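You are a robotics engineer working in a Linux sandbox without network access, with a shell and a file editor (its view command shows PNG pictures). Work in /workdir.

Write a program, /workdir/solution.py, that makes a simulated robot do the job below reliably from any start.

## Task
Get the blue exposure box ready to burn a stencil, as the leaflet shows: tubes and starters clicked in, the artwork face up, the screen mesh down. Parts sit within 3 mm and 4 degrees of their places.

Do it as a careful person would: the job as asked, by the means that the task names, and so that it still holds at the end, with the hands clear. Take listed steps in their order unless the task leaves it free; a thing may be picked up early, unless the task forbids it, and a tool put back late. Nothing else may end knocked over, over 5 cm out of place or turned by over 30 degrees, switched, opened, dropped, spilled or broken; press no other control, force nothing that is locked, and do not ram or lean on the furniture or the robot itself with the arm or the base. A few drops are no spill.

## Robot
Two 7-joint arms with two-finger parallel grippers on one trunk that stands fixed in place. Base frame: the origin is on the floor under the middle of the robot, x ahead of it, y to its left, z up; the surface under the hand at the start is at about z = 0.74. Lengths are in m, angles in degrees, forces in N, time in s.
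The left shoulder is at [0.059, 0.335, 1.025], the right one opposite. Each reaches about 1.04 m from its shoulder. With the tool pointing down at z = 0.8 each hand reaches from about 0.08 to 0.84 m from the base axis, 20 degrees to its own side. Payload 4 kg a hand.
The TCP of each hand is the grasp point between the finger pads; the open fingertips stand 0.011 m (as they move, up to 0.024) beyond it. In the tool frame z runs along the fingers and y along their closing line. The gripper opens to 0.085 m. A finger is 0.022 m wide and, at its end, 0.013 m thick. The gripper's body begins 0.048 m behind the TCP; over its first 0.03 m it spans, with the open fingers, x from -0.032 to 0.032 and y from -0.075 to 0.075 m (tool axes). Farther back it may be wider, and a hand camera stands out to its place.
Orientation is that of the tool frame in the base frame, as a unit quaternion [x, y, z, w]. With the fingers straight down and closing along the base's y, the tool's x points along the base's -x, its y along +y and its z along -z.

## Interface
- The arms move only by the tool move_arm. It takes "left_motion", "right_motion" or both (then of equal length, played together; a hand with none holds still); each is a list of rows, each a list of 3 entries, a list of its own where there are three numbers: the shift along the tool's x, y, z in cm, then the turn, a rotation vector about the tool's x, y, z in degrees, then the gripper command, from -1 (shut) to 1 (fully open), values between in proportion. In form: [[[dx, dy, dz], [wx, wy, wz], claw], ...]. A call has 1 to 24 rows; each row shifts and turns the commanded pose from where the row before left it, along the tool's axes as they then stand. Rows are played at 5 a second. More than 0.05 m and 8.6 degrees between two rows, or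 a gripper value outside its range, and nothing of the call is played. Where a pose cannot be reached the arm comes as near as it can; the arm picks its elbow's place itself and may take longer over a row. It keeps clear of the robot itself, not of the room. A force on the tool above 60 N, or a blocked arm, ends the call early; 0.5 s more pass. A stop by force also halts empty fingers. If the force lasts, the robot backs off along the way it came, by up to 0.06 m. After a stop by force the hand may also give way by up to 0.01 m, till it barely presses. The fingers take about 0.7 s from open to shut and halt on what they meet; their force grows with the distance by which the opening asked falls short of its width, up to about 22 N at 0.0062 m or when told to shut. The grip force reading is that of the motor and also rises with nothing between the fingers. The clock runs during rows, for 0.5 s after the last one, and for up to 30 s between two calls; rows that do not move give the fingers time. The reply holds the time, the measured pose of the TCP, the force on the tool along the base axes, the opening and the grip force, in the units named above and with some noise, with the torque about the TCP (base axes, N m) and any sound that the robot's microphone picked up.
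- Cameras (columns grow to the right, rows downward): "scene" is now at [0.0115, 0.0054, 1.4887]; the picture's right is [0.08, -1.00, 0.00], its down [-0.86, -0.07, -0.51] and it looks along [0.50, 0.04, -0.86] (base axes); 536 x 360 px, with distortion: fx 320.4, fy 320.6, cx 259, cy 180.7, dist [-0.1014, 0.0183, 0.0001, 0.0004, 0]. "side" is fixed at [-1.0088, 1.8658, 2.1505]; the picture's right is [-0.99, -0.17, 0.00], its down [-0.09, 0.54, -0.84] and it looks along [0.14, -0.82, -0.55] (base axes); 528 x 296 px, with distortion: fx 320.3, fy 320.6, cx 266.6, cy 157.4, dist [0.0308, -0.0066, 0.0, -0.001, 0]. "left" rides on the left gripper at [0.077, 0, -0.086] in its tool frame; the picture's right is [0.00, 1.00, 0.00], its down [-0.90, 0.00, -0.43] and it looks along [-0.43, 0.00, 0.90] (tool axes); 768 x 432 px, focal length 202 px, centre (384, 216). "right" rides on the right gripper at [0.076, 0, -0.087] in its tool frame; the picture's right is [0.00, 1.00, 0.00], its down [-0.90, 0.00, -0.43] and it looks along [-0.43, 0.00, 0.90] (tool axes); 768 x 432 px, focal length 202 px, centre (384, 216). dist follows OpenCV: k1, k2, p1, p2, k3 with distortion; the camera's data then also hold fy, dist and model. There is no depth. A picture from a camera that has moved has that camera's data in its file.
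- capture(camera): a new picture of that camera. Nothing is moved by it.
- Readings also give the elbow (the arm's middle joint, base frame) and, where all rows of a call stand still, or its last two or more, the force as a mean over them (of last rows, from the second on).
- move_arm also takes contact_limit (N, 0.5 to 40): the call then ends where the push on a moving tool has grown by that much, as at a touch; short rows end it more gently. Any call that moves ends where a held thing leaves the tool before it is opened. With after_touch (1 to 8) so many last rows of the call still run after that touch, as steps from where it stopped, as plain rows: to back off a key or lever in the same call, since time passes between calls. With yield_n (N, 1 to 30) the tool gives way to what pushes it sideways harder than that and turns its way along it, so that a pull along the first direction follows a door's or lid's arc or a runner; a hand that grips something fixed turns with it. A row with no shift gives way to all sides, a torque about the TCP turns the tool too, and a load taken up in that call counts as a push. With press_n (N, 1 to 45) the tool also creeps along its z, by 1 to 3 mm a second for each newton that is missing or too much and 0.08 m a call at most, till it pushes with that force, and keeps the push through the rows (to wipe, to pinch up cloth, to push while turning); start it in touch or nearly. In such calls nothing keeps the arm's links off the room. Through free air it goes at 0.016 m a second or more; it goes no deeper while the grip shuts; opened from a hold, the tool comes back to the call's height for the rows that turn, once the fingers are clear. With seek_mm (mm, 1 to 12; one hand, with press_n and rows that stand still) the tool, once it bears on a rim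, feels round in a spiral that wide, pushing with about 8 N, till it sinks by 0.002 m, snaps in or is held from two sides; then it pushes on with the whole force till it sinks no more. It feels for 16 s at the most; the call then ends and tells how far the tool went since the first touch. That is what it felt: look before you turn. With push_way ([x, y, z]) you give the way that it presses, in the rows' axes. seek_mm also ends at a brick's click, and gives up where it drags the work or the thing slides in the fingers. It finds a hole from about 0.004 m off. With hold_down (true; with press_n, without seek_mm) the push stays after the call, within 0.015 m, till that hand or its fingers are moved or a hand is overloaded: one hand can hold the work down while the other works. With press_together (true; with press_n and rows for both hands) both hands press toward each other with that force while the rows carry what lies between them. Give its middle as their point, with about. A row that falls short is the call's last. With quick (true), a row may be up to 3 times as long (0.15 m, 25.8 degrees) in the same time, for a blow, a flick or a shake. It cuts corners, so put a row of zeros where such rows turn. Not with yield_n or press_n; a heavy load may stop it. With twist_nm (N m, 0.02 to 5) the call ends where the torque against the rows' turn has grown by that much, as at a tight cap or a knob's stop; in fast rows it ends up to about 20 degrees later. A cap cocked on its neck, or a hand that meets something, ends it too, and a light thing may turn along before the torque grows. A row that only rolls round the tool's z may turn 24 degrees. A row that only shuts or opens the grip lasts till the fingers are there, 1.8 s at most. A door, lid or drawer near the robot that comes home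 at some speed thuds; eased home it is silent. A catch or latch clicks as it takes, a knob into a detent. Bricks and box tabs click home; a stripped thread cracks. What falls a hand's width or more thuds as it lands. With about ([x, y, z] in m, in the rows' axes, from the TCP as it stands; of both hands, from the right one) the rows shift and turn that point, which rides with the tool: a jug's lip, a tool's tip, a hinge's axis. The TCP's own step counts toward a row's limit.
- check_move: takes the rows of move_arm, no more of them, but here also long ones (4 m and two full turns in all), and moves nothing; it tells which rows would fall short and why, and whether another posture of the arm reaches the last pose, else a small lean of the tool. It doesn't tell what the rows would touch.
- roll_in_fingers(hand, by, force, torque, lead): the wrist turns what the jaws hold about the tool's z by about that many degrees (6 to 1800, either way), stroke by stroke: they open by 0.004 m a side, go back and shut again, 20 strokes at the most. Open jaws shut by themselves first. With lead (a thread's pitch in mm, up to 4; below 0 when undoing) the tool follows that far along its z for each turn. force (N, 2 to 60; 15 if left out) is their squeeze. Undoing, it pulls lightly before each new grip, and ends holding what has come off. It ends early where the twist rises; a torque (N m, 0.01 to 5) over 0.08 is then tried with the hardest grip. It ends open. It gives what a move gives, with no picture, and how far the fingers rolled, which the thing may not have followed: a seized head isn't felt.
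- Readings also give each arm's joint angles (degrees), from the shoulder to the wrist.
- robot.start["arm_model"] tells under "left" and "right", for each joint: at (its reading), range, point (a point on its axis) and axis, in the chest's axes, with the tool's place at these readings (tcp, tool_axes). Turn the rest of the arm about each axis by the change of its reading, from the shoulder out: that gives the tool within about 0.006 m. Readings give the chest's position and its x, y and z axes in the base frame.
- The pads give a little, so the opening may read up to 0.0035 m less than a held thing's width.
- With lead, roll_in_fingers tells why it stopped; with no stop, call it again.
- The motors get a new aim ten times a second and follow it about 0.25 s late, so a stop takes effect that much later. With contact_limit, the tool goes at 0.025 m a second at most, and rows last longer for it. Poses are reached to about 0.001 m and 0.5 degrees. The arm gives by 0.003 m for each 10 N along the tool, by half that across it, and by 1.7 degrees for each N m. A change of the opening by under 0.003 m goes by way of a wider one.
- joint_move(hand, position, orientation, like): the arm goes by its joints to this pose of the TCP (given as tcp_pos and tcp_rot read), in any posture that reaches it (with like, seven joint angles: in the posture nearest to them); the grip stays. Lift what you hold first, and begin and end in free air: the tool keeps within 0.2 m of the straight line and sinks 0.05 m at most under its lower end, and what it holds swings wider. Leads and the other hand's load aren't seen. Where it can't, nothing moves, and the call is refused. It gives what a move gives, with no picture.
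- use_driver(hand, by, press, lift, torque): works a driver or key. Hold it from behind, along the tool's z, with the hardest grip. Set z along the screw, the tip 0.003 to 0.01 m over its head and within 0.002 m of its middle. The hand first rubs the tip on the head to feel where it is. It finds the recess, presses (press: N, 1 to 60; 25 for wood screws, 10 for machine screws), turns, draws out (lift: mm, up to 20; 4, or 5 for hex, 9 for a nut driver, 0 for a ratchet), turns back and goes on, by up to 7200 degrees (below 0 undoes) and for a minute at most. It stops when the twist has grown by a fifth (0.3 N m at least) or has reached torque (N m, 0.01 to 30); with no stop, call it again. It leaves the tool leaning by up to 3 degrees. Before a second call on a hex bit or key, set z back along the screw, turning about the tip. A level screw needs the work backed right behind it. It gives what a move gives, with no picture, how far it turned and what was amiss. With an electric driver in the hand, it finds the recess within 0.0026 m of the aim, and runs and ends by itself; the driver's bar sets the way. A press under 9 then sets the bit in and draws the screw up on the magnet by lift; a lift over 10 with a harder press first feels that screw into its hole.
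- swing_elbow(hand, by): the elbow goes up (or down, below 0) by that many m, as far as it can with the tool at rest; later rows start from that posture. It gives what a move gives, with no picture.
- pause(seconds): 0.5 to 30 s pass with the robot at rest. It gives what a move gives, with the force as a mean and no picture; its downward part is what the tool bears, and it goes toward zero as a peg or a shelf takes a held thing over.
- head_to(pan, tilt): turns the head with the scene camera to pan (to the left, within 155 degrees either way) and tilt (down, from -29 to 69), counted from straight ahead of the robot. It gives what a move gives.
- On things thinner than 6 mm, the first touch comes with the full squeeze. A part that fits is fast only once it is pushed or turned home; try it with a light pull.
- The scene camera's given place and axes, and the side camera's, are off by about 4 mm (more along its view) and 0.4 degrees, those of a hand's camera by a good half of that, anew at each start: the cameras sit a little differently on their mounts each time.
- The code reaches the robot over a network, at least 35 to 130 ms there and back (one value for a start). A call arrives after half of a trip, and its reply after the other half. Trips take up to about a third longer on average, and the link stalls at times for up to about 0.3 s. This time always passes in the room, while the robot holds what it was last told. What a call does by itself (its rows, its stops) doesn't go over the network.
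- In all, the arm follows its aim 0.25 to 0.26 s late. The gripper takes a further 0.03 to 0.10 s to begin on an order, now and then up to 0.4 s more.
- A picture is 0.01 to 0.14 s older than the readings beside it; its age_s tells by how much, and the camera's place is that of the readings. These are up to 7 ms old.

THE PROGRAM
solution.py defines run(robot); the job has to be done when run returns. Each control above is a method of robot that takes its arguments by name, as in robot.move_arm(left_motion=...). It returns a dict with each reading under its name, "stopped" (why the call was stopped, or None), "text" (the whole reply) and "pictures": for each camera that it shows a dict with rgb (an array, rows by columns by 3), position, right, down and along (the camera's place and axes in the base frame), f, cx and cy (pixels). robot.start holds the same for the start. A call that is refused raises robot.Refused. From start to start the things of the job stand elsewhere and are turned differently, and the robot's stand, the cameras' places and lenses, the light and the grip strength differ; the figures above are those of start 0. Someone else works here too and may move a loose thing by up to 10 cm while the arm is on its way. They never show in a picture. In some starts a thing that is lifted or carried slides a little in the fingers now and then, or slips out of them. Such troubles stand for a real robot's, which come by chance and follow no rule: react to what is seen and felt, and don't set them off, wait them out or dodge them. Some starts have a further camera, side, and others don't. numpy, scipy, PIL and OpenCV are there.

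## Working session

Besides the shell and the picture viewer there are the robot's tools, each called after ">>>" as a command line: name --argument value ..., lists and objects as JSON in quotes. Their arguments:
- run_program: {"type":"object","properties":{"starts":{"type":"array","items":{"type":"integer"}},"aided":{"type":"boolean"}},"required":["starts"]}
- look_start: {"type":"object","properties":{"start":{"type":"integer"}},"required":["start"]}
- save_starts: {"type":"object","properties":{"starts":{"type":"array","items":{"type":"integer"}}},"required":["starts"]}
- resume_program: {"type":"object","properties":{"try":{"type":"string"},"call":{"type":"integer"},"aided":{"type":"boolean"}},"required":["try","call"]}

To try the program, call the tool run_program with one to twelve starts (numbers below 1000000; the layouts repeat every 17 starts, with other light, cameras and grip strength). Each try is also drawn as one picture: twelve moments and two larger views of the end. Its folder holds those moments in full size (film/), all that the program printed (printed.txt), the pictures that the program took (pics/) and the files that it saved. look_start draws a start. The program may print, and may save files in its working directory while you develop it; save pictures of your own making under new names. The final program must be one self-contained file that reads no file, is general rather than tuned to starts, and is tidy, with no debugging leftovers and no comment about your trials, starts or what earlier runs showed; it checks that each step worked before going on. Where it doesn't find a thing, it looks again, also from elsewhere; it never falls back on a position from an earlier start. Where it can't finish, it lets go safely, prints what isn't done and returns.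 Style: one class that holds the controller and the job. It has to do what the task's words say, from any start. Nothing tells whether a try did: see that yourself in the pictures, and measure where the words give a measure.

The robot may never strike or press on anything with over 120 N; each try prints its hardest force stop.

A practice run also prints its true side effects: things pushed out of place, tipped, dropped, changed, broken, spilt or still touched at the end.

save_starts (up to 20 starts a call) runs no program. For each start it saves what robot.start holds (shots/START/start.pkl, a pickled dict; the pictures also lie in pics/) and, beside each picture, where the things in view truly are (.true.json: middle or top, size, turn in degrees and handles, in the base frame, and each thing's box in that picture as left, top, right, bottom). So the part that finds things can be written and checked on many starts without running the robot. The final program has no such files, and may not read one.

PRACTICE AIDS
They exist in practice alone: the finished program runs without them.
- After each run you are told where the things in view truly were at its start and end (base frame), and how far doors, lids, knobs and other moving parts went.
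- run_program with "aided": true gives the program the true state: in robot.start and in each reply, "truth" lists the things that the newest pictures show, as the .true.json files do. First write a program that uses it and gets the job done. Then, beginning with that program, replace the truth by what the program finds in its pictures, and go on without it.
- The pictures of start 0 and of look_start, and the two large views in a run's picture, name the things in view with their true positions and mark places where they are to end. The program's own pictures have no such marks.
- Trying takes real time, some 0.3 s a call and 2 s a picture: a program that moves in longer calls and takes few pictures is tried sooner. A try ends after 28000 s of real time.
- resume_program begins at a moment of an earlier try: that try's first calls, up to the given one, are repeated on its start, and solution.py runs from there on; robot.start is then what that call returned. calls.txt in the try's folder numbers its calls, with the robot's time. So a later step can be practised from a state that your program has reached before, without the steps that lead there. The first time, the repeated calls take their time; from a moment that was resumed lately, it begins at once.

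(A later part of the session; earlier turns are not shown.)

>>> run_program --starts '[34,35,36,37,38,39]' --aided true

```text
start 34: the program ran to its end; ended at 583 s after 319 calls; force stops 0; side effects: none; picture: runs/013_start34/film.png
truly, at the start (base frame, m): exposure box middle [0.469, 0.058, 0.771], turned 92.0 degrees; window deck middle [0.65, 0.48, 0.773], turned -120.0 degrees; artwork plate middle [0.462, 0.41, 0.761], turned -90.0 degrees; coated screen middle [0.656, -0.209, 0.768], turned -91.0 degrees; pressure pad middle [0.698, 0.046, 0.767], turned 90.0 degrees; ring weight middle [0.411, 0.533, 0.758], turned 10.0 degrees; ring weight middle [0.693, 0.186, 0.75], turned 7.0 degrees; lamp tube middle [0.406, -0.166, 0.76], turned -91.0 degrees; lamp tube middle [0.56, -0.345, 0.755], turned 97.0 degrees; lamp starter middle [0.467, -0.432, 0.758], turned 155.0 degrees; lamp starter middle [0.473, -0.368, 0.758], turned 23.0 degrees; deck board middle [0.562, 0.41, 0.749], turned -90.0 degrees; lamp board middle [0.559, -0.208, 0.75], turned -91.0 degrees
truly, at the end (base frame, m): exposure box middle [0.469, 0.058, 0.771], turned 92.0 degrees; window deck middle [0.65, 0.48, 0.773], turned -120.0 degrees; artwork plate middle [0.462, 0.41, 0.761], turned -90.0 degrees; coated screen middle [0.656, -0.209, 0.768], turned -91.0 degrees; pressure pad middle [0.698, 0.046, 0.767], turned 90.0 degrees; ring weight middle [0.411, 0.533, 0.758], turned 10.0 degrees; ring weight middle [0.693, 0.186, 0.75], turned 7.0 degrees; lamp tube middle [0.423, 0.057, 0.774], turned -89.0 degrees; lamp tube middle [0.465, 0.058, 0.774], turned -88.0 degrees; lamp starter middle [0.467, -0.432, 0.758], turned 155.0 degrees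; lamp starter middle [0.48, -0.364, 0.758], turned 24.0 degrees; deck board middle [0.562, 0.41, 0.749], turned -90.0 degrees; lamp board middle [0.559, -0.208, 0.75], turned -91.0 degrees
Not done: starter, starter, deck, artwork, screen, pad, weight, weight (the starter didn't go into its seat).

start 35: the program ran to its end; ended at 584 s after 305 calls; force stops 0; side effects: none; picture: runs/013_start35/film.png
truly, at the start (base frame, m): exposure box middle [0.506, 0.072, 0.771], turned 165.0 degrees; window deck middle [0.632, 0.376, 0.773], turned 100.0 degrees; artwork plate middle [0.464, 0.387, 0.761], turned -85.0 degrees; coated screen middle [0.65, -0.21, 0.768], turned -87.0 degrees; pressure pad middle [0.516, -0.178, 0.775], turned -87.0 degrees; ring weight middle [0.547, 0.582, 0.75], turned 26.0 degrees; ring weight middle [0.42, 0.249, 0.757], turned -169.0 degrees; lamp tube middle [0.392, -0.315, 0.756], turned 92.0 degrees; lamp tube middle [0.517, -0.384, 0.753], turned 61.0 degrees; lamp starter middle [0.473, -0.276, 0.766], turned 139.0 degrees; lamp starter middle [0.627, -0.337, 0.766], turned -152.0 degrees; lamp board middle [0.553, -0.216, 0.75], turned -87.0 degrees; deck board middle [0.564, 0.395, 0.749], turned -85.0 degrees
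truly, at the end (base frame, m): exposure box middle [0.506, 0.072, 0.771], turned 165.0 degrees; window deck middle [0.632, 0.376, 0.773], turned 100.0 degrees; artwork plate middle [0.464, 0.387, 0.761], turned -85.0 degrees; coated screen middle [0.65, -0.21, 0.768], turned -87.0 degrees; pressure pad middle [0.516, -0.178, 0.775], turned -87.0 degrees; ring weight middle [0.547, 0.582, 0.75], turned 26.0 degrees; ring weight middle [0.42, 0.249, 0.757], turned -169.0 degrees; lamp tube middle [0.505, 0.069, 0.774], turned -15.0 degrees; lamp tube middle [0.494, 0.028, 0.774], turned -15.0 degrees; lamp starter middle [0.474, -0.285, 0.766], turned 128.0 degrees; lamp starter middle [0.633, -0.359, 0.751], turned -177.0 degrees; deck board middle [0.564, 0.395, 0.749], turned -85.0 degrees; lamp board middle [0.553, -0.216, 0.75], turned -87.0 degrees
Not done: starter, starter, deck, artwork, screen, pad, weight, weight (the starter didn't go into its seat).

start 36: the program ran to its end; ended at 555 s after 301 calls; force stops 0; side effects: none; picture: runs/013_start36/film.png
truly, at the start (base frame, m): exposure box middle [0.576, 0.113, 0.771], turned -56.0 degrees; window deck middle [0.718, 0.434, 0.77], turned -6.0 degrees; artwork plate middle [0.462, 0.41, 0.761], turned -90.0 degrees; coated screen middle [0.727, -0.28, 0.767], turned -33.0 degrees; pressure pad middle [0.524, -0.195, 0.775], turned -81.0 degrees; ring weight middle [0.443, 0.595, 0.75], turned -25.0 degrees; ring weight middle [0.393, 0.198, 0.75], turned -171.0 degrees; lamp tube middle [0.562, -0.035, 0.748], turned 10.0 degrees; lamp tube middle [0.48, -0.339, 0.756], turned -79.0 degrees; lamp starter middle [0.412, -0.23, 0.766], turned 101.0 degrees; lamp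 starter middle [0.412, 0.061, 0.758], turned 80.0 degrees; lamp board middle [0.565, -0.229, 0.75], turned -81.0 degrees; deck board middle [0.562, 0.41, 0.749], turned -90.0 degrees
truly, at the end (base frame, m): exposure box middle [0.576, 0.113, 0.771], turned -56.0 degrees; window deck middle [0.718, 0.434, 0.77], turned -6.0 degrees; artwork plate middle [0.462, 0.41, 0.761], turned -90.0 degrees; coated screen middle [0.727, -0.28, 0.767], turned -33.0 degrees; pressure pad middle [0.524, -0.195, 0.775], turned -81.0 degrees; ring weight middle [0.443, 0.595, 0.75], turned -25.0 degrees; ring weight middle [0.393, 0.198, 0.75], turned -171.0 degrees; lamp tube middle [0.579, 0.115, 0.774], turned -56.0 degrees; lamp tube middle [0.614, 0.139, 0.774], turned 124.0 degrees; lamp starter middle [0.412, -0.23, 0.766], turned 101.0 degrees; lamp starter middle [0.416, 0.057, 0.758], turned 82.0 degrees; deck board middle [0.562, 0.41, 0.749], turned -90.0 degrees; lamp board middle [0.565, -0.229, 0.75], turned -81.0 degrees
Not done: starter, starter, deck, artwork, screen, pad, weight, weight (the starter didn't go into its seat).

start 37: the program ran to its end; ended at 597 s after 310 calls; force stops 0; side effects: none; picture: runs/013_start37/film.png
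truly, at the start (base frame, m): exposure box middle [0.391, 0.131, 0.771], turned 105.0 degrees; window deck middle [0.571, 0.471, 0.773], turned 126.0 degrees; artwork plate middle [0.383, 0.406, 0.761], turned -89.0 degrees; coated screen middle [0.667, -0.227, 0.764], turned 179.0 degrees; pressure pad middle [0.446, -0.174, 0.775], turned -91.0 degrees; ring weight middle [0.376, 0.53, 0.758], turned -53.0 degrees; ring weight middle [0.621, 0.283, 0.758], turned -124.0 degrees; lamp tube middle [0.327, -0.171, 0.76], turned -91.0 degrees; lamp tube middle [0.413, -0.382, 0.748], turned -9.0 degrees; lamp starter middle [0.377, -0.056, 0.758], turned -139.0 degrees; lamp starter middle [0.532, 0.065, 0.758], turned 142.0 degrees; lamp board middle [0.48, -0.214, 0.75], turned -91.0 degrees; deck board middle [0.483, 0.407, 0.749], turned -89.0 degrees; leaflet middle [0.798, 0.099, 0.873], turned -96.0 degrees
truly, at the end (base frame, m): exposure box middle [0.391, 0.131, 0.771], turned 105.0 degrees; window deck middle [0.571, 0.471, 0.773], turned 126.0 degrees; artwork plate middle [0.383, 0.406, 0.761], turned -89.0 degrees; coated screen middle [0.667, -0.227, 0.764], turned 179.0 degrees; pressure pad middle [0.446, -0.173, 0.775], turned -91.0 degrees; ring weight middle [0.376, 0.53, 0.758], turned -53.0 degrees; ring weight middle [0.621, 0.283, 0.758], turned -124.0 degrees; lamp tube middle [0.387, 0.13, 0.774], turned -75.0 degrees; lamp tube middle [0.346, 0.119, 0.774], turned 105.0 degrees; lamp starter middle [0.377, -0.056, 0.758], turned -139.0 degrees; lamp starter middle [0.543, 0.068, 0.758], turned 127.0 degrees; deck board middle [0.483, 0.407, 0.749], turned -89.0 degrees; lamp board middle [0.48, -0.214, 0.75], turned -91.0 degrees
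Not done: starter, starter, deck, artwork, screen, pad, weight, weight (the starter didn't go into its seat).

start 38: the program ran to its end; ended at 681 s after 350 calls; force stops 0; side effects: none; picture: runs/013_start38/film.png
truly, at the start (base frame, m): exposure box middle [0.591, 0.051, 0.771], turned 58.0 degrees; window deck middle [0.631, 0.376, 0.773], turned -165.0 degrees; artwork plate middle [0.463, 0.352, 0.761], turned -89.0 degrees; coated screen middle [0.663, -0.28, 0.768], turned -90.0 degrees; pressure pad middle [0.531, -0.276, 0.775], turned 92.0 degrees; ring weight middle [0.386, 0.48, 0.756], turned 114.0 degrees; ring weight middle [0.614, 0.534, 0.75], turned -18.0 degrees; lamp tube middle [0.365, -0.145, 0.748], turned -87.0 degrees; lamp tube middle [0.547, -0.102, 0.748], turned 180.0 degrees; lamp starter middle [0.616, -0.409, 0.766], turned 54.0 degrees; lamp starter middle [0.398, -0.268, 0.766], turned 161.0 degrees; lamp board middle [0.566, -0.28, 0.75], turned -90.0 degrees; deck board middle [0.563, 0.353, 0.749], turned -89.0 degrees
truly, at the end (base frame, m): exposure box middle [0.591, 0.052, 0.771], turned 58.0 degrees; window deck middle [0.631, 0.376, 0.773], turned -165.0 degrees; artwork plate middle [0.463, 0.352, 0.761], turned -89.0 degrees; coated screen middle [0.663, -0.28, 0.768], turned -90.0 degrees; pressure pad middle [0.531, -0.276, 0.775], turned 92.0 degrees; ring weight middle [0.386, 0.48, 0.756], turned 114.0 degrees; ring weight middle [0.614, 0.534, 0.75], turned -18.0 degrees; lamp tube middle [0.552, 0.076, 0.775], turned -121.0 degrees; lamp tube middle [0.588, 0.054, 0.774], turned -121.0 degrees; lamp starter middle [0.62, -0.427, 0.758], turned 69.0 degrees; lamp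 starter middle [0.398, -0.268, 0.766], turned 161.0 degrees; deck board middle [0.563, 0.353, 0.749], turned -89.0 degrees; lamp board middle [0.566, -0.28, 0.75], turned -90.0 degrees
Not done: starter, starter, deck, artwork, screen, pad, weight, weight (the starter didn't go into its seat).

start 39: the program ran to its end; ended at 405 s after 204 calls; force stops 0; side effects: none; picture: runs/013_start39/film.png
truly, at the start (base frame, m): exposure box middle [0.46, 0.06, 0.771], turned -101.0 degrees; window deck middle [0.46, 0.357, 0.773], turned -89.0 degrees; artwork plate middle [0.332, 0.355, 0.761], turned -90.0 degrees; coated screen middle [0.474, -0.413, 0.76], turned -132.0 degrees; pressure pad middle [0.399, -0.219, 0.775], turned -87.0 degrees; ring weight middle [0.264, 0.381, 0.758], turned -17.0 degrees; ring weight middle [0.408, 0.518, 0.75], turned 139.0 degrees; lamp tube middle [0.303, -0.159, 0.758], turned 82.0 degrees; lamp tube middle [0.517, -0.091, 0.748], turned 172.0 degrees; lamp starter middle [0.296, -0.315, 0.766], turned 2.0 degrees; lamp starter middle [0.279, -0.442, 0.758], turned 173.0 degrees; lamp board middle [0.436, -0.257, 0.75], turned -87.0 degrees; deck board middle [0.432, 0.354, 0.749], turned -90.0 degrees; leaflet middle [0.77, 0.067, 0.873], turned -93.0 degrees
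truly, at the end (base frame, m): exposure box middle [0.46, 0.06, 0.771], turned -101.0 degrees; window deck middle [0.46, 0.357, 0.773], turned -89.0 degrees; artwork plate middle [0.332, 0.355, 0.761], turned -90.0 degrees; coated screen middle [0.475, -0.413, 0.76], turned -132.0 degrees; pressure pad middle [0.399, -0.219, 0.775], turned -87.0 degrees; ring weight middle [0.264, 0.381, 0.758], turned -17.0 degrees; ring weight middle [0.408, 0.518, 0.75], turned 139.0 degrees; lamp tube middle [0.505, 0.051, 0.774], turned 79.0 degrees; lamp tube middle [0.464, 0.06, 0.774], turned 79.0 degrees; lamp starter middle [0.423, 0.113, 0.773], turned 19.0 degrees; lamp starter middle [0.279, -0.442, 0.758], turned 173.0 degrees; deck board middle [0.432, 0.354, 0.749], turned -90.0 degrees; lamp board middle [0.436, -0.257, 0.75], turned -87.0 degrees; green t-shirt middle [0.448, 0.687, 0.766]
Not done: starter, starter, deck, artwork, screen, pad, weight, weight (the starter isn't where it was).
```

```bash
cd /workdir && ls && ls runs
```

```text
all.py
base.py
body.py
build.py
col.py
collect.py
dev.py
devtail.py
fitlib.py
g1.py
geo.py
he0.pkl
lay.py
meas.py
o1.txt
o2.txt
old
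par.sh
pics
runs
shots
solution.py
src
start0
t1.py
t2.py
t3.py
t4.py
t5.py
t6.py
t7.py
t8.py
t9.py
v
x1.py
002_start4
003_start0
004_start0
005_start0
006_start0
007_start0
008_start0
009_start17
009_start18
009_start19
009_start20
009_start21
009_start22
009_start23
009_start24
009_start25
010_start26
010_start27
010_start28
010_start29
010_start30
010_start31
010_start32
010_start33
011_start34
011_start35
012_start34
012_start37
013_start34
013_start35
013_start36
013_start37
013_start38
013_start39
```

```bash
cd /workdir && cat src/d_job.py
```

```text
# ---------------------------------------------------------------- the controller and the job

TRIES = 6
TRIES = 2  #DEV
# the least score at which a fit counts as the part
TRUST = {"box": 0.4, "tube": 0.34, "starter": 0.5, "deck": 0.42, "artwork": 0.48, "screen": 0.48, "pad": 0.48,
         "weight": 0.55}
# how far a held part may be from where it was gripped (tool axes), if it has stayed put and if it has slid
FIRM, SLID = spread((0.3, 0.15, 0.3), (0.4, 0.3, 0.08)), spread((1.5, 7, 1.5), (5, 0.5, 4))


def misplacement(shape, T, goal):
    """By how many mm and degrees a part at T is off the goal, in the nearest of its like poses."""
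    if shape.round:
        degrees = min(angle(T[:3, 2], way * goal[:3, 2]) for way in (1, -1))
    else:
        degrees = min(np.degrees(np.linalg.norm(step_between(T @ twin, goal)[:3])) for twin in shape.twins)
    return np.linalg.norm(T[:3, 3] - goal[:3, 3]) / MM, degrees


class Setback(Exception):
    """A step didn't work; the job goes on after a new look at the table."""


class ExposureBoxJob:
    """Works with one hand at a time while the other waits at its side."""

    def __init__(self, robot):
        self.robot = robot
        self.reading = robot.start
        self.hand = None
        self.gap = OPEN
        self.mounts = {}
        self.stack = []
        self.loose = []
        self.held = None
        self.clutter = np.zeros(MAP_SIZE, np.float32)
        self.clicked = False
        self.surveys = 0

    # ------------------------------------------------------------ moving

    def tool(self):
        turn = Rotation.from_quat(self.reading[self.hand + "_tcp_rot"]).as_rotvec(degrees=True)
        return pose(self.reading[self.hand + "_tcp_pos"], turn)

    def opening(self):
        return self.reading[self.hand + "_finger_gap"] / MM

    def move(self, poses, rest=1, **options):
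        """Plays the poses and some rows at rest; tells whether it was stopped on the way."""
        steps = [step_between(a, b) for a, b in zip([self.tool(), *poses], poses)] + [np.zeros(6)] * rest
        rows = [[(step[3:] * 100).tolist(), np.degrees(step[:3]).tolist(), 2 * self.gap / OPEN - 1] for step in steps]
        for first in range(0, len(rows), 24):
            self.reading = self.robot.move_arm(**{self.hand + "_motion": rows[first:first + 24]}, **options)
            for line in self.reading["text"].splitlines():
                for sound in re.findall(r"\b(snap|pop)\b", line) if "heard" in line else ():
                    self.clicked = sound == "snap"
            if self.held:
                self.held.part.T = self.tool() @ self.held.T
                if self.opening() < self.held.grip.width - 6 or "left the tool" in str(self.reading["stopped"]):
                    name, self.held = self.held.part.shape.name, None
                    raise Setback(f"the {name} slipped out of the fingers")
            if self.reading["stopped"]:
                return True
        return False

    def fingers(self, gap):
        self.gap = gap
        self.move([], rest=3)

    def align(self, goal, tries=4):
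        """Brings the tool to a nearby pose as exactly as the arm allows."""
        for _ in range(tries):
            step = step_between(self.tool(), goal)
            if np.linalg.norm(step[3:]) < 0.45 * MM and np.degrees(np.linalg.norm(step[:3])) < 0.25:
                return
            self.move(leg(self.tool(), goal))

    def feel(self, goal, slow=0.012, limit=4):
        """Goes straight to the goal, slowly at the end; tells whether a touch stopped it."""
        start = self.tool()
        share = max(0.0, 1 - slow / (np.linalg.norm(goal[:3, 3] - start[:3, 3]) + 1e-9))
        near = nudged(start, share * step_between(start, goal))
        return self.move(leg(start, near, 5 * MM, 2) + leg(near, goal, 2 * MM, 1), contact_limit=limit)

    def others(self, *skipped):
        """Shapes and poses of the known parts, without the one in the hand and the skipped ones."""
        skipped += (self.held.part,) if self.held else ()
        return [(part.shape, part.T) for part in self.stack + self.loose if all(part is not s for s in skipped)]

    def headroom(self):
        """A function that tells by how much tool poses must rise to keep the hand and its load over all things."""
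        terrain = widened(np.maximum(self.clutter, heights_of(self.others())), 0.015).clip(TABLE + 0.02)
        body = hand_points(self.held.grip.width if self.held else OPEN)
        if self.held:
            body = np.vstack([body, carry(self.held.T, self.held.part.shape.points)])

        def lack(poses):
            points = carry(np.array(poses), body)
            return max(0.0, (terrain[cells(points)] + 0.022 - points[..., 2]).max())

        return lack

    def over(self, T, height=0.0):
        """A pose at least so high over T that is within reach and clear of all things."""
        lack = self.headroom()
        for _ in range(2):
            height += lack([within_reach(self.hand, raised(T, height))])
        return within_reach(self.hand, raised(T, min(height, CEILING - T[2, 3])))

    def route(self, start, goal, height, bulge):
        """Level poses from over the start to over the goal, in a bow toward the robot, short of the last joint's stop."""
        joint = -SIDE[self.hand] * self.reading[self.hand + "_joint angles"][6]
        rolls = joint + wrap(roll(self.hand, start) - joint), roll(self.hand, goal)
        a, b = (np.r_[T[:2, 3], turn, yaw_and_lean(T)[1]] for T, turn in zip((start, goal), rolls))
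        way = np.linalg.norm((b - a)[:2]) + np.pi * bulge
        count = int(max(way / 0.03, (abs(b - a)[2:].sum() + 150 * way) / 8)) + 2
        poses = []
        for share in np.linspace(0, 1, count):
            x, y, turn, *lean = a + (b - a) * share
            place = np.array([x - bulge * np.sin(np.pi * share), y, height])
            poses.append(within_reach(self.hand, upright(place, easy_yaw(self.hand, place) + turn, lean)))
        return poses

    def travel(self, goal):
        """Goes up, across and down to a pose, as low as the things on the way allow."""
        start, lack, choices = self.tool(), self.headroom(), []
        for bulge in (0.0, 0.06, 0.12):
            height = max(start[2, 3], goal[2, 3])
            for _ in range(4):
                poses = self.route(start, goal, height, bulge)
                short = lack(poses)
                if short < 2 * MM or height >= CEILING:
                    break
                height = min(height + short, CEILING)
            cramped = min(stretch(self.hand, T) for T in poses) < SHORTEST
            choices.append((height + 0.5 * bulge + 10 * short + 0.1 * cramped, poses))
        level = min(choices, key=lambda choice: choice[0])[1]
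        corners = [start, *level, goal]
        legs = [leg(a, b) for a, b in zip(corners, corners[1:]) if np.abs(a - b).max() > 1e-4]
        stopped = self.move([T for poses in legs for T in poses + poses[-1:] * (len(poses) > 1)])
        if stopped or np.linalg.norm(self.tool()[:3, 3] - goal[:3, 3]) > 0.02:
            raise Setback(f"the {self.hand} arm didn't get where it was sent")

    def rest(self):
        """Sends the hand at work to its waiting place, and brings the elbow up there if it has strayed."""
        self.gap = OPEN
        place = np.array([0.4, 0.38 * SIDE[self.hand], CEILING])
        self.travel(upright(place, easy_yaw(self.hand, place) - 70 * SIDE[self.hand]))
        if np.abs(self.reading[self.hand + "_joint angles"][:3]).max() > 25:
            self.reading = self.robot.joint_move(
                hand=self.hand, position=self.reading[self.hand + "_tcp_pos"],
                orientation=self.reading[self.hand + "_tcp_rot"], like=[-7, 5, 0, 100, 0, 75, 70])
            log('joint_move', np.round(self.reading[self.hand + "_joint angles"]))  #DEV

    def use(self, hand):
        if hand != self.hand:
            self.rest()
            self.hand = hand

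    # ------------------------------------------------------------ looking

    def picture(self):
        """A view of the hand's camera; a held part is measured in it too."""
        tool = self.tool()
        view = make_view(self.robot.capture(camera=self.hand)["pictures"][self.hand], tool,
                         self.mounts.get(self.hand, np.zeros(6)),
                         [carry(tool, body) for body in hand_bodies(self.opening())])
        held = self.held
        if held:
            shape, T, pivot = held.part.shape, tool @ held.prior, inv(held.prior)
            firm, slid = (measure(shape, T, [view], self.others(), sigma, pivot) for sigma in (FIRM, SLID))
            log('  held', '%.2f' % firm.score, S6(step_between(T @ pivot, firm.T @ pivot)), '| %.2f' % slid.score, S6(step_between(T @ pivot, slid.T @ pivot)), firm.count)  #DEV
            if slid.score > firm.score + 0.1:
                firm, held.prior = slid, inv(tool) @ slid.T
            held.T, held.part.T = inv(tool) @ firm.T, firm.T
            view.load = [(shape, firm.T)]
        keep(self, view)  #DEV
        return view

    def picture_from(self, T):
        self.travel(T)
        return self.picture()

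    def look(self, part):
        """Views from here and from beside here, two of which show much of the part."""
        first, lack, others = self.picture(), self.headroom(), self.others(part)

        def merit(T):
            view, shift = copy(first), T @ inv(first.tool)
            view.T, view.load = shift @ first.T, [(shape, shift @ load) for shape, load in first.load]
            shown = len(visible(view, part.shape, part.T, others)[0])
            return shown / np.linalg.norm(view.T[:3, 3] - part.T[:3, 3])

        shifts = carry(spin(yaw_and_lean(first.tool)[0]),
                       list(product((-0.06, 0, 0.06), (-0.16, -0.1, -0.05, 0.05, 0.1, 0.16), (0, 0.04))))
        places = [within_reach(self.hand, pose(shift) @ first.tool) for shift in shifts]
        places = [T for T in places if not lack([T]) and abs(roll(self.hand, T)) < 165
                  and stretch(self.hand, T) > SHORTEST and -SIDE[self.hand] * T[1, 3] < 0.24]
        places.sort(key=lambda T: -merit(T) / (1 + 2 * np.linalg.norm(T[:3, 3] - first.tool[:3, 3])))
        views = [first]
        if places:
            views.append(self.picture_from(places[0]))
            apart = [T for T in places if np.linalg.norm(T[:3, 3] - places[0][:3, 3]) > 0.07]
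            if apart and merit(first.tool) < 0.5 * merit(places[0]):
                views.append(self.picture_from(apart[0]))
        return views

    def confirm(self, part, views, sigma):
        """Measures a part near its known pose; the whole stack goes with a part of it."""
        found = measure(part.shape, part.T, views, self.others(part), sigma)
        log(' confirm', part.shape.name, '%.2f' % found.score, found.count, S6(step_between(part.T, found.T)), ERR(part.shape, found.T))  #DEV
        if found.score < TRUST[part.shape.name]:
            raise Setback(f"the {part.shape.name} isn't where it was")
        self.shift(part, found.T)

    def shift(self, part, T):
        change = T @ inv(part.T)
        for moved in self.stack if any(part is p for p in self.stack) else [part]:
            moved.T = change @ moved.T

    def survey(self):
        """Finds the stack and the loose parts, along further lines over the table while any is missing."""
        views = []
        for x in np.roll(SURVEY_LINES, -self.surveys):
            pairs = {hand: self.scan(hand, x) for hand in SIDE}
            views += [pair[0] for hand in SIDE for pair in pairs[hand]]
            self.loose = []
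            if not self.find_stack(views):
                continue
            for hand in SIDE:
                if hand not in self.mounts:
                    self.map_clutter(pairs)
                    self.calibrate(hand, [view for pair in pairs[hand] for view in pair])
            complete = self.find_loose(views)
            self.map_clutter(pairs)
            if complete:
                break
        self.surveys += 1
        if not self.stack:
            raise Setback("the box wasn't found")

    def scan(self, hand, x):
        """Three pairs of views of the hand's half of the table."""
        self.use(hand)
        self.gap = OPEN
        places = [(x + ahead, 0.04 + SIDE[hand] * aside) for ahead, aside in ((-0.05, 0.46), (0.05, 0.26), (-0.05, 0.06))]
        return [[self.picture_from(within_reach(hand, upright((x + step, y, CEILING), 90 * SIDE[hand])))
                 for step in (-0.02, 0.02)] for x, y in places]

    def map_clutter(self, pairs):
        self.clutter = clutter(np.vstack([stereo(*pair) for hand in SIDE for pair in pairs[hand]]), self.others())

    def find_stack(self, views):
        """Finds the box, or the topmost large part on it; tells whether it did."""
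        large = [part for part in self.stack if part.shape.size > 0.07]
        shape, level = (large[-1].shape, large[-1].T[2, 3] - TABLE) if large else (BOX, 0.0)
        rests = [raised(rest, level) for rest in shape.rests]
        found = search(shape, rests, views, plan_views(views, *WORK_AREA), [], 3)[0]
        log('stack', shape.name, '%.2f' % found.score, ERR(shape, found.T))  #DEV
        if found.score < TRUST[shape.name]:
            return False
        if large:
            self.shift(large[-1], min((found.T @ twin for twin in shape.twins),
                                      key=lambda T: angle(T[:3, 0], large[-1].T[:3, 0])))
        else:
            self.stack = [SimpleNamespace(shape=BOX, T=found.T)]
        return True

    def calibrate(self, hand, views):
        """Finds how the camera sits on the hand, from views round the box, and corrects the given views."""
        self.use(hand)
        box = self.stack[0].T[:3, 3]
        outward = (box - shoulder(hand)) * (1, 1, 0)
        middle = box - unit(outward) * max(0.0, np.linalg.norm(outward) - 0.62) + 0.21 * UP
        yaws = easy_yaw(hand, middle) - SIDE[hand] * np.array([110, 35, -35, -110])
        around = [self.picture_from(self.over(upright(middle, yaw) @ spot(x=-30))) for yaw in yaws]
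        mount = calibrate(views[2:] + around, self.stack[0].T)
        log('mount', hand, None if mount is None else S6(mount))  #DEV
        if mount is None:
            raise Setback(f"the {hand} camera couldn't be matched to the box")
        self.mounts[hand] = mount
        for view in views:
            view.T = nudged(view.given, mount)

    def find_loose(self, views):
        """Finds the parts that aren't seated yet, on the table or else on the stack; tells whether all were found."""
        wanted = sorted((seat.shape for seat in SEATS[len(self.stack) - 1:]), key=lambda shape: (shape.round, -shape.size))
        table = plan_views(views, *WORK_AREA)
        on_stack = plan_views(views, self.stack[0].T[:2, 3], (0.22, 0.22), WORK_AREA[2])
        top = heights_of(self.others()).max() - TABLE
        for shape in {shape.name: shape for shape in wanted}.values():
            missing = sum(shape is other for other in wanted)
            low = (0, 0.008, 0.016) if shape.round else (0.006, 0.017)
            for layer, floors, rests in ((table, low, shape.rests), (table, low, shape.tumbled),
                                         (on_stack, np.arange(0.016, top + 0.004, 0.009), [*shape.rests, *shape.tumbled])):
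                if not missing or not rests:
                    continue
                rests = [raised(rest, floor) for rest in rests for floor in floors]
                for found in search(shape, rests, views, layer, self.others(), 12 if shape.round else 3):
                    if missing and found.score > TRUST[shape.name] and not collides(shape, found.T, self.others()):
                        log('found', shape.name, '%.2f' % found.score, found.T[:3, 3].round(3), ERR(shape, found.T))  #DEV
                        self.loose.append(SimpleNamespace(shape=shape, T=found.T))
                        missing -= 1
        return len(self.loose) == len(wanted)

    # ------------------------------------------------------------ choosing a grip

    def crowding(self, things):
        """A function that gives the cost of what is near the hand at a pose and on its way there."""
        maps = [(widened(self.clutter, margin), weight) for margin, weight in ((0.005, 1.0), (0.02, 0.15))]

        def cost(T, gap):
            points = carry(np.array([T, T @ spot(z=-15), T @ spot(z=-35)]), hand_points(gap)).reshape(-1, 3)
            total = sum(weight * np.clip(4 * (heights[cells(points)] - points[:, 2]).max() / MM + 4, 0, 40)
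                        for heights, weight in maps)
            for shape, place in things:
                local = carry(inv(place), points)
                near = local[((local > shape.points.min(0) - 0.012) & (local < shape.points.max(0) + 0.012)).all(1)]
                room = distance(shape, near).min(initial=1.0) / MM
                total += (max(0.0, 12 - room) / 5) ** 2 + 25 * max(0.0, 2 - room)
            return total

        return cost

    def cheapest(self, poses, hand, gap, crowding):
        """The cost and the pose of the best of these tool poses."""
        best = np.inf, None
        for cost, T in sorted(((strain(hand, T), T) for T in poses if T[2, 2] < -0.4), key=lambda option: option[0]):
            if cost >= best[0]:
                break
            best = min(best, (cost + crowding(T, gap), T), key=lambda option: option[0])
        return best

    def base(self, seat):
        return next(part for part in self.stack if part.shape is seat.base)

    def place(self, seat):
        return self.base(seat).T @ seat.T

    def plan(self, seat, parts, hands):
        """The cheapest part, hand and grip for a seat, with the tool's pose for gripping."""
        best = SimpleNamespace(cost=150.0, part=None)
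        twins = np.array(seat.shape.twins)
        for part in parts:
            at_pick, at_seat = self.crowding(self.others()), self.crowding(self.others(part))
            foot = carry(part.T, part.shape.points)[:, 2].min()
            floor = TABLE + BOARD * (foot > TABLE + BOARD - 2.5 * MM)
            for grip, hand in product(sorted(GRIPS[seat.shape.name], key=lambda grip: grip.cost), hands):
                if grip.cost >= best.cost:
                    break
                poses = part.T @ twins @ grip.T
                lowest = carry(poses, np.vstack(hand_bodies(grip.width)[:2]))[..., 2].min(1)
                cost, T = self.cheapest(poses[lowest > min(floor, foot) - 0.5 * MM], hand, grip.opening, at_pick)
                cost += grip.cost
                if cost < best.cost:
                    cost += self.cheapest(self.place(seat) @ twins @ grip.T, hand, grip.release, at_seat)[0]
                if cost < best.cost:
                    best = SimpleNamespace(cost=cost, part=part, hand=hand, grip=grip, T=T, floor=floor)
        if best.part is None:
            raise Setback(f"no {seat.shape.name} was found that a hand can take to its seat")
        log('plan', seat.shape.name, best.hand, '%.1f' % best.cost, best.grip.T[:3, 3].round(3), 'gc %.1f' % best.grip.cost, 'tilt %.0f roll %.0f' % (angle(best.T[:3, 2], -UP), roll(best.hand, best.T)))  #DEV
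        return best

    # ------------------------------------------------------------ taking and seating

    def fetch(self, seat):
        """Takes up a part for the seat."""
        for _ in range(4):
            parts = [part for part in self.loose if part.shape is seat.shape]
            astray = [part for part in parts if np.all(np.abs(carry(inv(self.stack[0].T), [part.T[:3, 3]])[0, :2]) < BOX.points.max(0)[:2])]
            plan = self.plan(seat, astray or parts, SIDE)
            self.use(plan.hand)
            self.gap = OPEN
            self.travel(self.over(plan.T, 0.075))
            views = self.look(plan.part)
            self.confirm(plan.part, views, spread(4, 4))
            if self.take(self.plan(seat, [plan.part], [plan.hand]), views):
                return
        raise Setback(f"the {seat.shape.name} couldn't be gripped")

    def take(self, plan, views):
        """Closes the fingers on a part and lifts it; tells whether they got it."""
        part, grip = plan.part, plan.grip
        in_part = inv(part.T) @ plan.T
        self.gap = grip.opening
        self.travel(within_reach(self.hand, plan.T @ spot(z=-45)))
        last = self.picture()
        self.confirm(part, views + [last], spread(1.5, 1.5))
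        goal = part.T @ in_part
        lowest = carry(goal, np.vstack(hand_bodies(grip.width)[:2]))[:, 2].min()
        goal = goal @ pose(-UP * max(0.0, plan.floor + 0.8 * MM - lowest))
        if not self.feel(goal @ spot(z=-24), slow=0):
            self.align(goal @ spot(z=-24), tries=2)
            touched = self.feel(goal)
        else:
            touched = True
        short = step_between(self.tool(), goal)[5]
        log(' at grip', touched, S6(step_between(goal, self.tool())))  #DEV
        if touched and short > 2.5 * MM:
            tips = carry(self.tool(), [(0, side * (grip.opening / 2 + 5) * MM, tip(grip.opening) * MM) for side in (1, -1)])
            np.maximum.at(self.clutter, cells(tips), tips[:, 2])
        else:
            if touched:
                self.move([self.tool() @ spot(z=tip(grip.opening) - tip(grip.width) - 1.5)])
            elif abs(short) > 0.8 * MM:
                self.feel(goal)
            step = step_between(part.T @ in_part, self.tool()) * (0, 1, 0, 1, 0, 1)
            self.fingers(0)
            log(' gap %.1f' % self.opening())  #DEV
            if abs(self.opening() - grip.width + 1) < 4:
                T = inv(nudged(in_part, step))
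                self.held = SimpleNamespace(part=part, grip=grip, T=T, prior=T, origin=part.T)
                self.move(leg(self.tool(), raised(self.tool(), 0.025), 6 * MM))
                return True
            self.fingers(grip.opening)
        self.withdraw()
        return False

    def withdraw(self):
        self.move(leg(self.tool(), within_reach(self.hand, self.tool() @ spot(z=-40)), 0.01, 3))

    def release(self):
        grip, self.held = self.held.grip, None
        self.gap = grip.release
        self.move([raised(self.tool(), -1 * MM)], rest=3)
        self.withdraw()

    def press(self, force, **options):
        self.move([], rest=5, press_n=force, push_way=(-self.tool()[2, :3]).tolist(), **options)

    def click_home(self, part):
        """Presses on a part from above with the shut fingertips."""
        top = carry(part.T, part.shape.points)[:, 2].max()
        start = self.tool()
        start[:2, 3] += (np.r_[part.T[:2, 3], top + 0.012] - carry(start, [UP * tip(0) * MM])[0])[:2]
        start[2, 3] = top + 0.012 - tip(0) * MM * start[2, 2]
        self.fingers(0)
        self.feel(start, slow=0)
        self.feel(raised(start, -0.018), limit=8)
        self.withdraw()

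    def insert(self, seat):
        """Lowers the held part into its seat and lets go of it there."""
        held, base = self.held, self.base(seat)
        poses = self.place(seat) @ np.array(seat.shape.twins) @ inv(held.T)
        chosen = self.cheapest(poses, self.hand, held.grip.release, self.crowding(self.others()))[1]
        if chosen is None:
            raise Setback(f"the {seat.shape.name}'s seat is out of reach")
        in_base = inv(base.T) @ chosen @ held.T

        def goal(height):
            return raised(base.T @ in_base @ inv(held.T), height)

        def height():
            return held.part.T[2, 3] - self.place(seat)[2, 3]

        for attempt in range(4):
            self.travel(self.over(goal(seat.entry)))
            views = self.look(base)
            self.confirm(base, views, spread(1.5, 3))
            self.travel(self.over(goal(seat.entry)))
            self.feel(goal(seat.entry + 6 * MM), slow=0)
            self.confirm(base, views + [self.picture()], spread(0.5, 1))
            self.align(goal(seat.entry + 3 * MM))
            log(' hover', S6(step_between(goal(seat.entry + 3 * MM), self.tool())), 'tilt %.0f roll %.0f' % (angle(self.tool()[:3, 2], -UP), roll(self.hand, self.tool())))  #DEV
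            self.clicked = False
            touched = self.feel(goal(-3 * MM), slow=seat.entry + 6 * MM)
            log(' down', touched, self.clicked, 'h %.1f' % (height() / MM), S6(step_between(goal(0), self.tool())))  #DEV
            if height() > 2.5 * MM and attempt and not self.clicked:
                self.press(9, seek_mm=2 + attempt / 2)
                log(' seek h %.1f' % (height() / MM), S6(step_between(goal(0), self.tool())))  #DEV
            if seat.clicks and height() < 4.5 * MM and not self.clicked:
                self.press(12)
                log(' press', self.clicked, 'h %.1f' % (height() / MM))  #DEV
            self.picture()
            millimetres, degrees = misplacement(seat.shape, held.part.T, self.place(seat))
            log(' in seat %.1f mm %.1f deg h %.1f' % (millimetres, degrees, height() / MM))  #DEV
            if height() < (4.5 if seat.clicks else 2.5) * MM and degrees < 4 and (self.clicked or not seat.clicks):
                self.release()
                if seat.clicks and not self.clicked:
                    self.click_home(held.part)
                return
            self.move(leg(self.tool(), raised(self.tool(), seat.entry + 6 * MM - height()), 5 * MM))
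        raise Setback(f"the {seat.shape.name} didn't go into its seat")

    def check(self, part, seat):
        """Looks at a part that was let go in its seat; tells whether it sits right."""
        self.travel(self.over(self.tool(), 0.03))
        self.fingers(OPEN)
        views = self.look(part)
        self.confirm(self.base(seat), views, spread(1, 2))
        self.confirm(part, views, spread(2, 2))
        millimetres, degrees = misplacement(seat.shape, part.T, self.place(seat))
        log('CHECK', seat.shape.name, '%.1f mm %.1f deg' % (millimetres, degrees), S6(step_between(self.base(seat).T @ pose(seat.T[:3, 3]), pose(part.T[:3, 3])))[-20:], self.clicked)  #DEV
        return millimetres < 2.6 and degrees < 3.6 and (self.clicked or not seat.clicks)

    def install(self, seat):
        self.fetch(seat)
        part = self.held.part
        self.insert(seat)
        if self.check(part, seat):
            self.loose = [other for other in self.loose if other is not part]
            self.stack.append(part)

    def clear_hand(self):
        """Sets a held part down where it was taken, and raises the hand."""
        if self.held:
            home = self.held.origin @ inv(self.held.T)
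            self.travel(self.over(home, 0.02))
            self.feel(raised(home, -5 * MM))
            self.release()
        self.move(leg(self.tool(), self.over(self.tool(), 0.03), 0.01, 3))
        self.gap = OPEN

    # ------------------------------------------------------------ the job

    def run(self):
        for self.hand in ("right", "left"):
            self.reading = self.robot.swing_elbow(hand=self.hand, by=0.1)
            self.rest()
        doubt, trouble, tries = True, None, Counter()
        while len(self.stack) <= len(SEATS) and tries[len(self.stack)] < TRIES:
            tries[len(self.stack)] += 1
            try:
                if doubt:
                    if trouble:
                        self.clear_hand()
                        self.rest()
                    self.survey()
                doubt = False
                self.install(SEATS[len(self.stack) - 1])
            except (Setback, self.robot.Refused) as setback:
                log('SETBACK', setback)  #DEV
                doubt, trouble = True, setback
        with suppress(Setback, self.robot.Refused):
            self.clear_hand()
        with suppress(Setback, self.robot.Refused):
            self.rest()
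        left = [seat.shape.name for seat in SEATS[max(len(self.stack) - 1, 0):]]
        print(f"Not done: {', '.join(left)} ({trouble or 'it would not sit right'})." if left else "The box is ready.")


def run(robot):
    ExposureBoxJob(robot).run()
```

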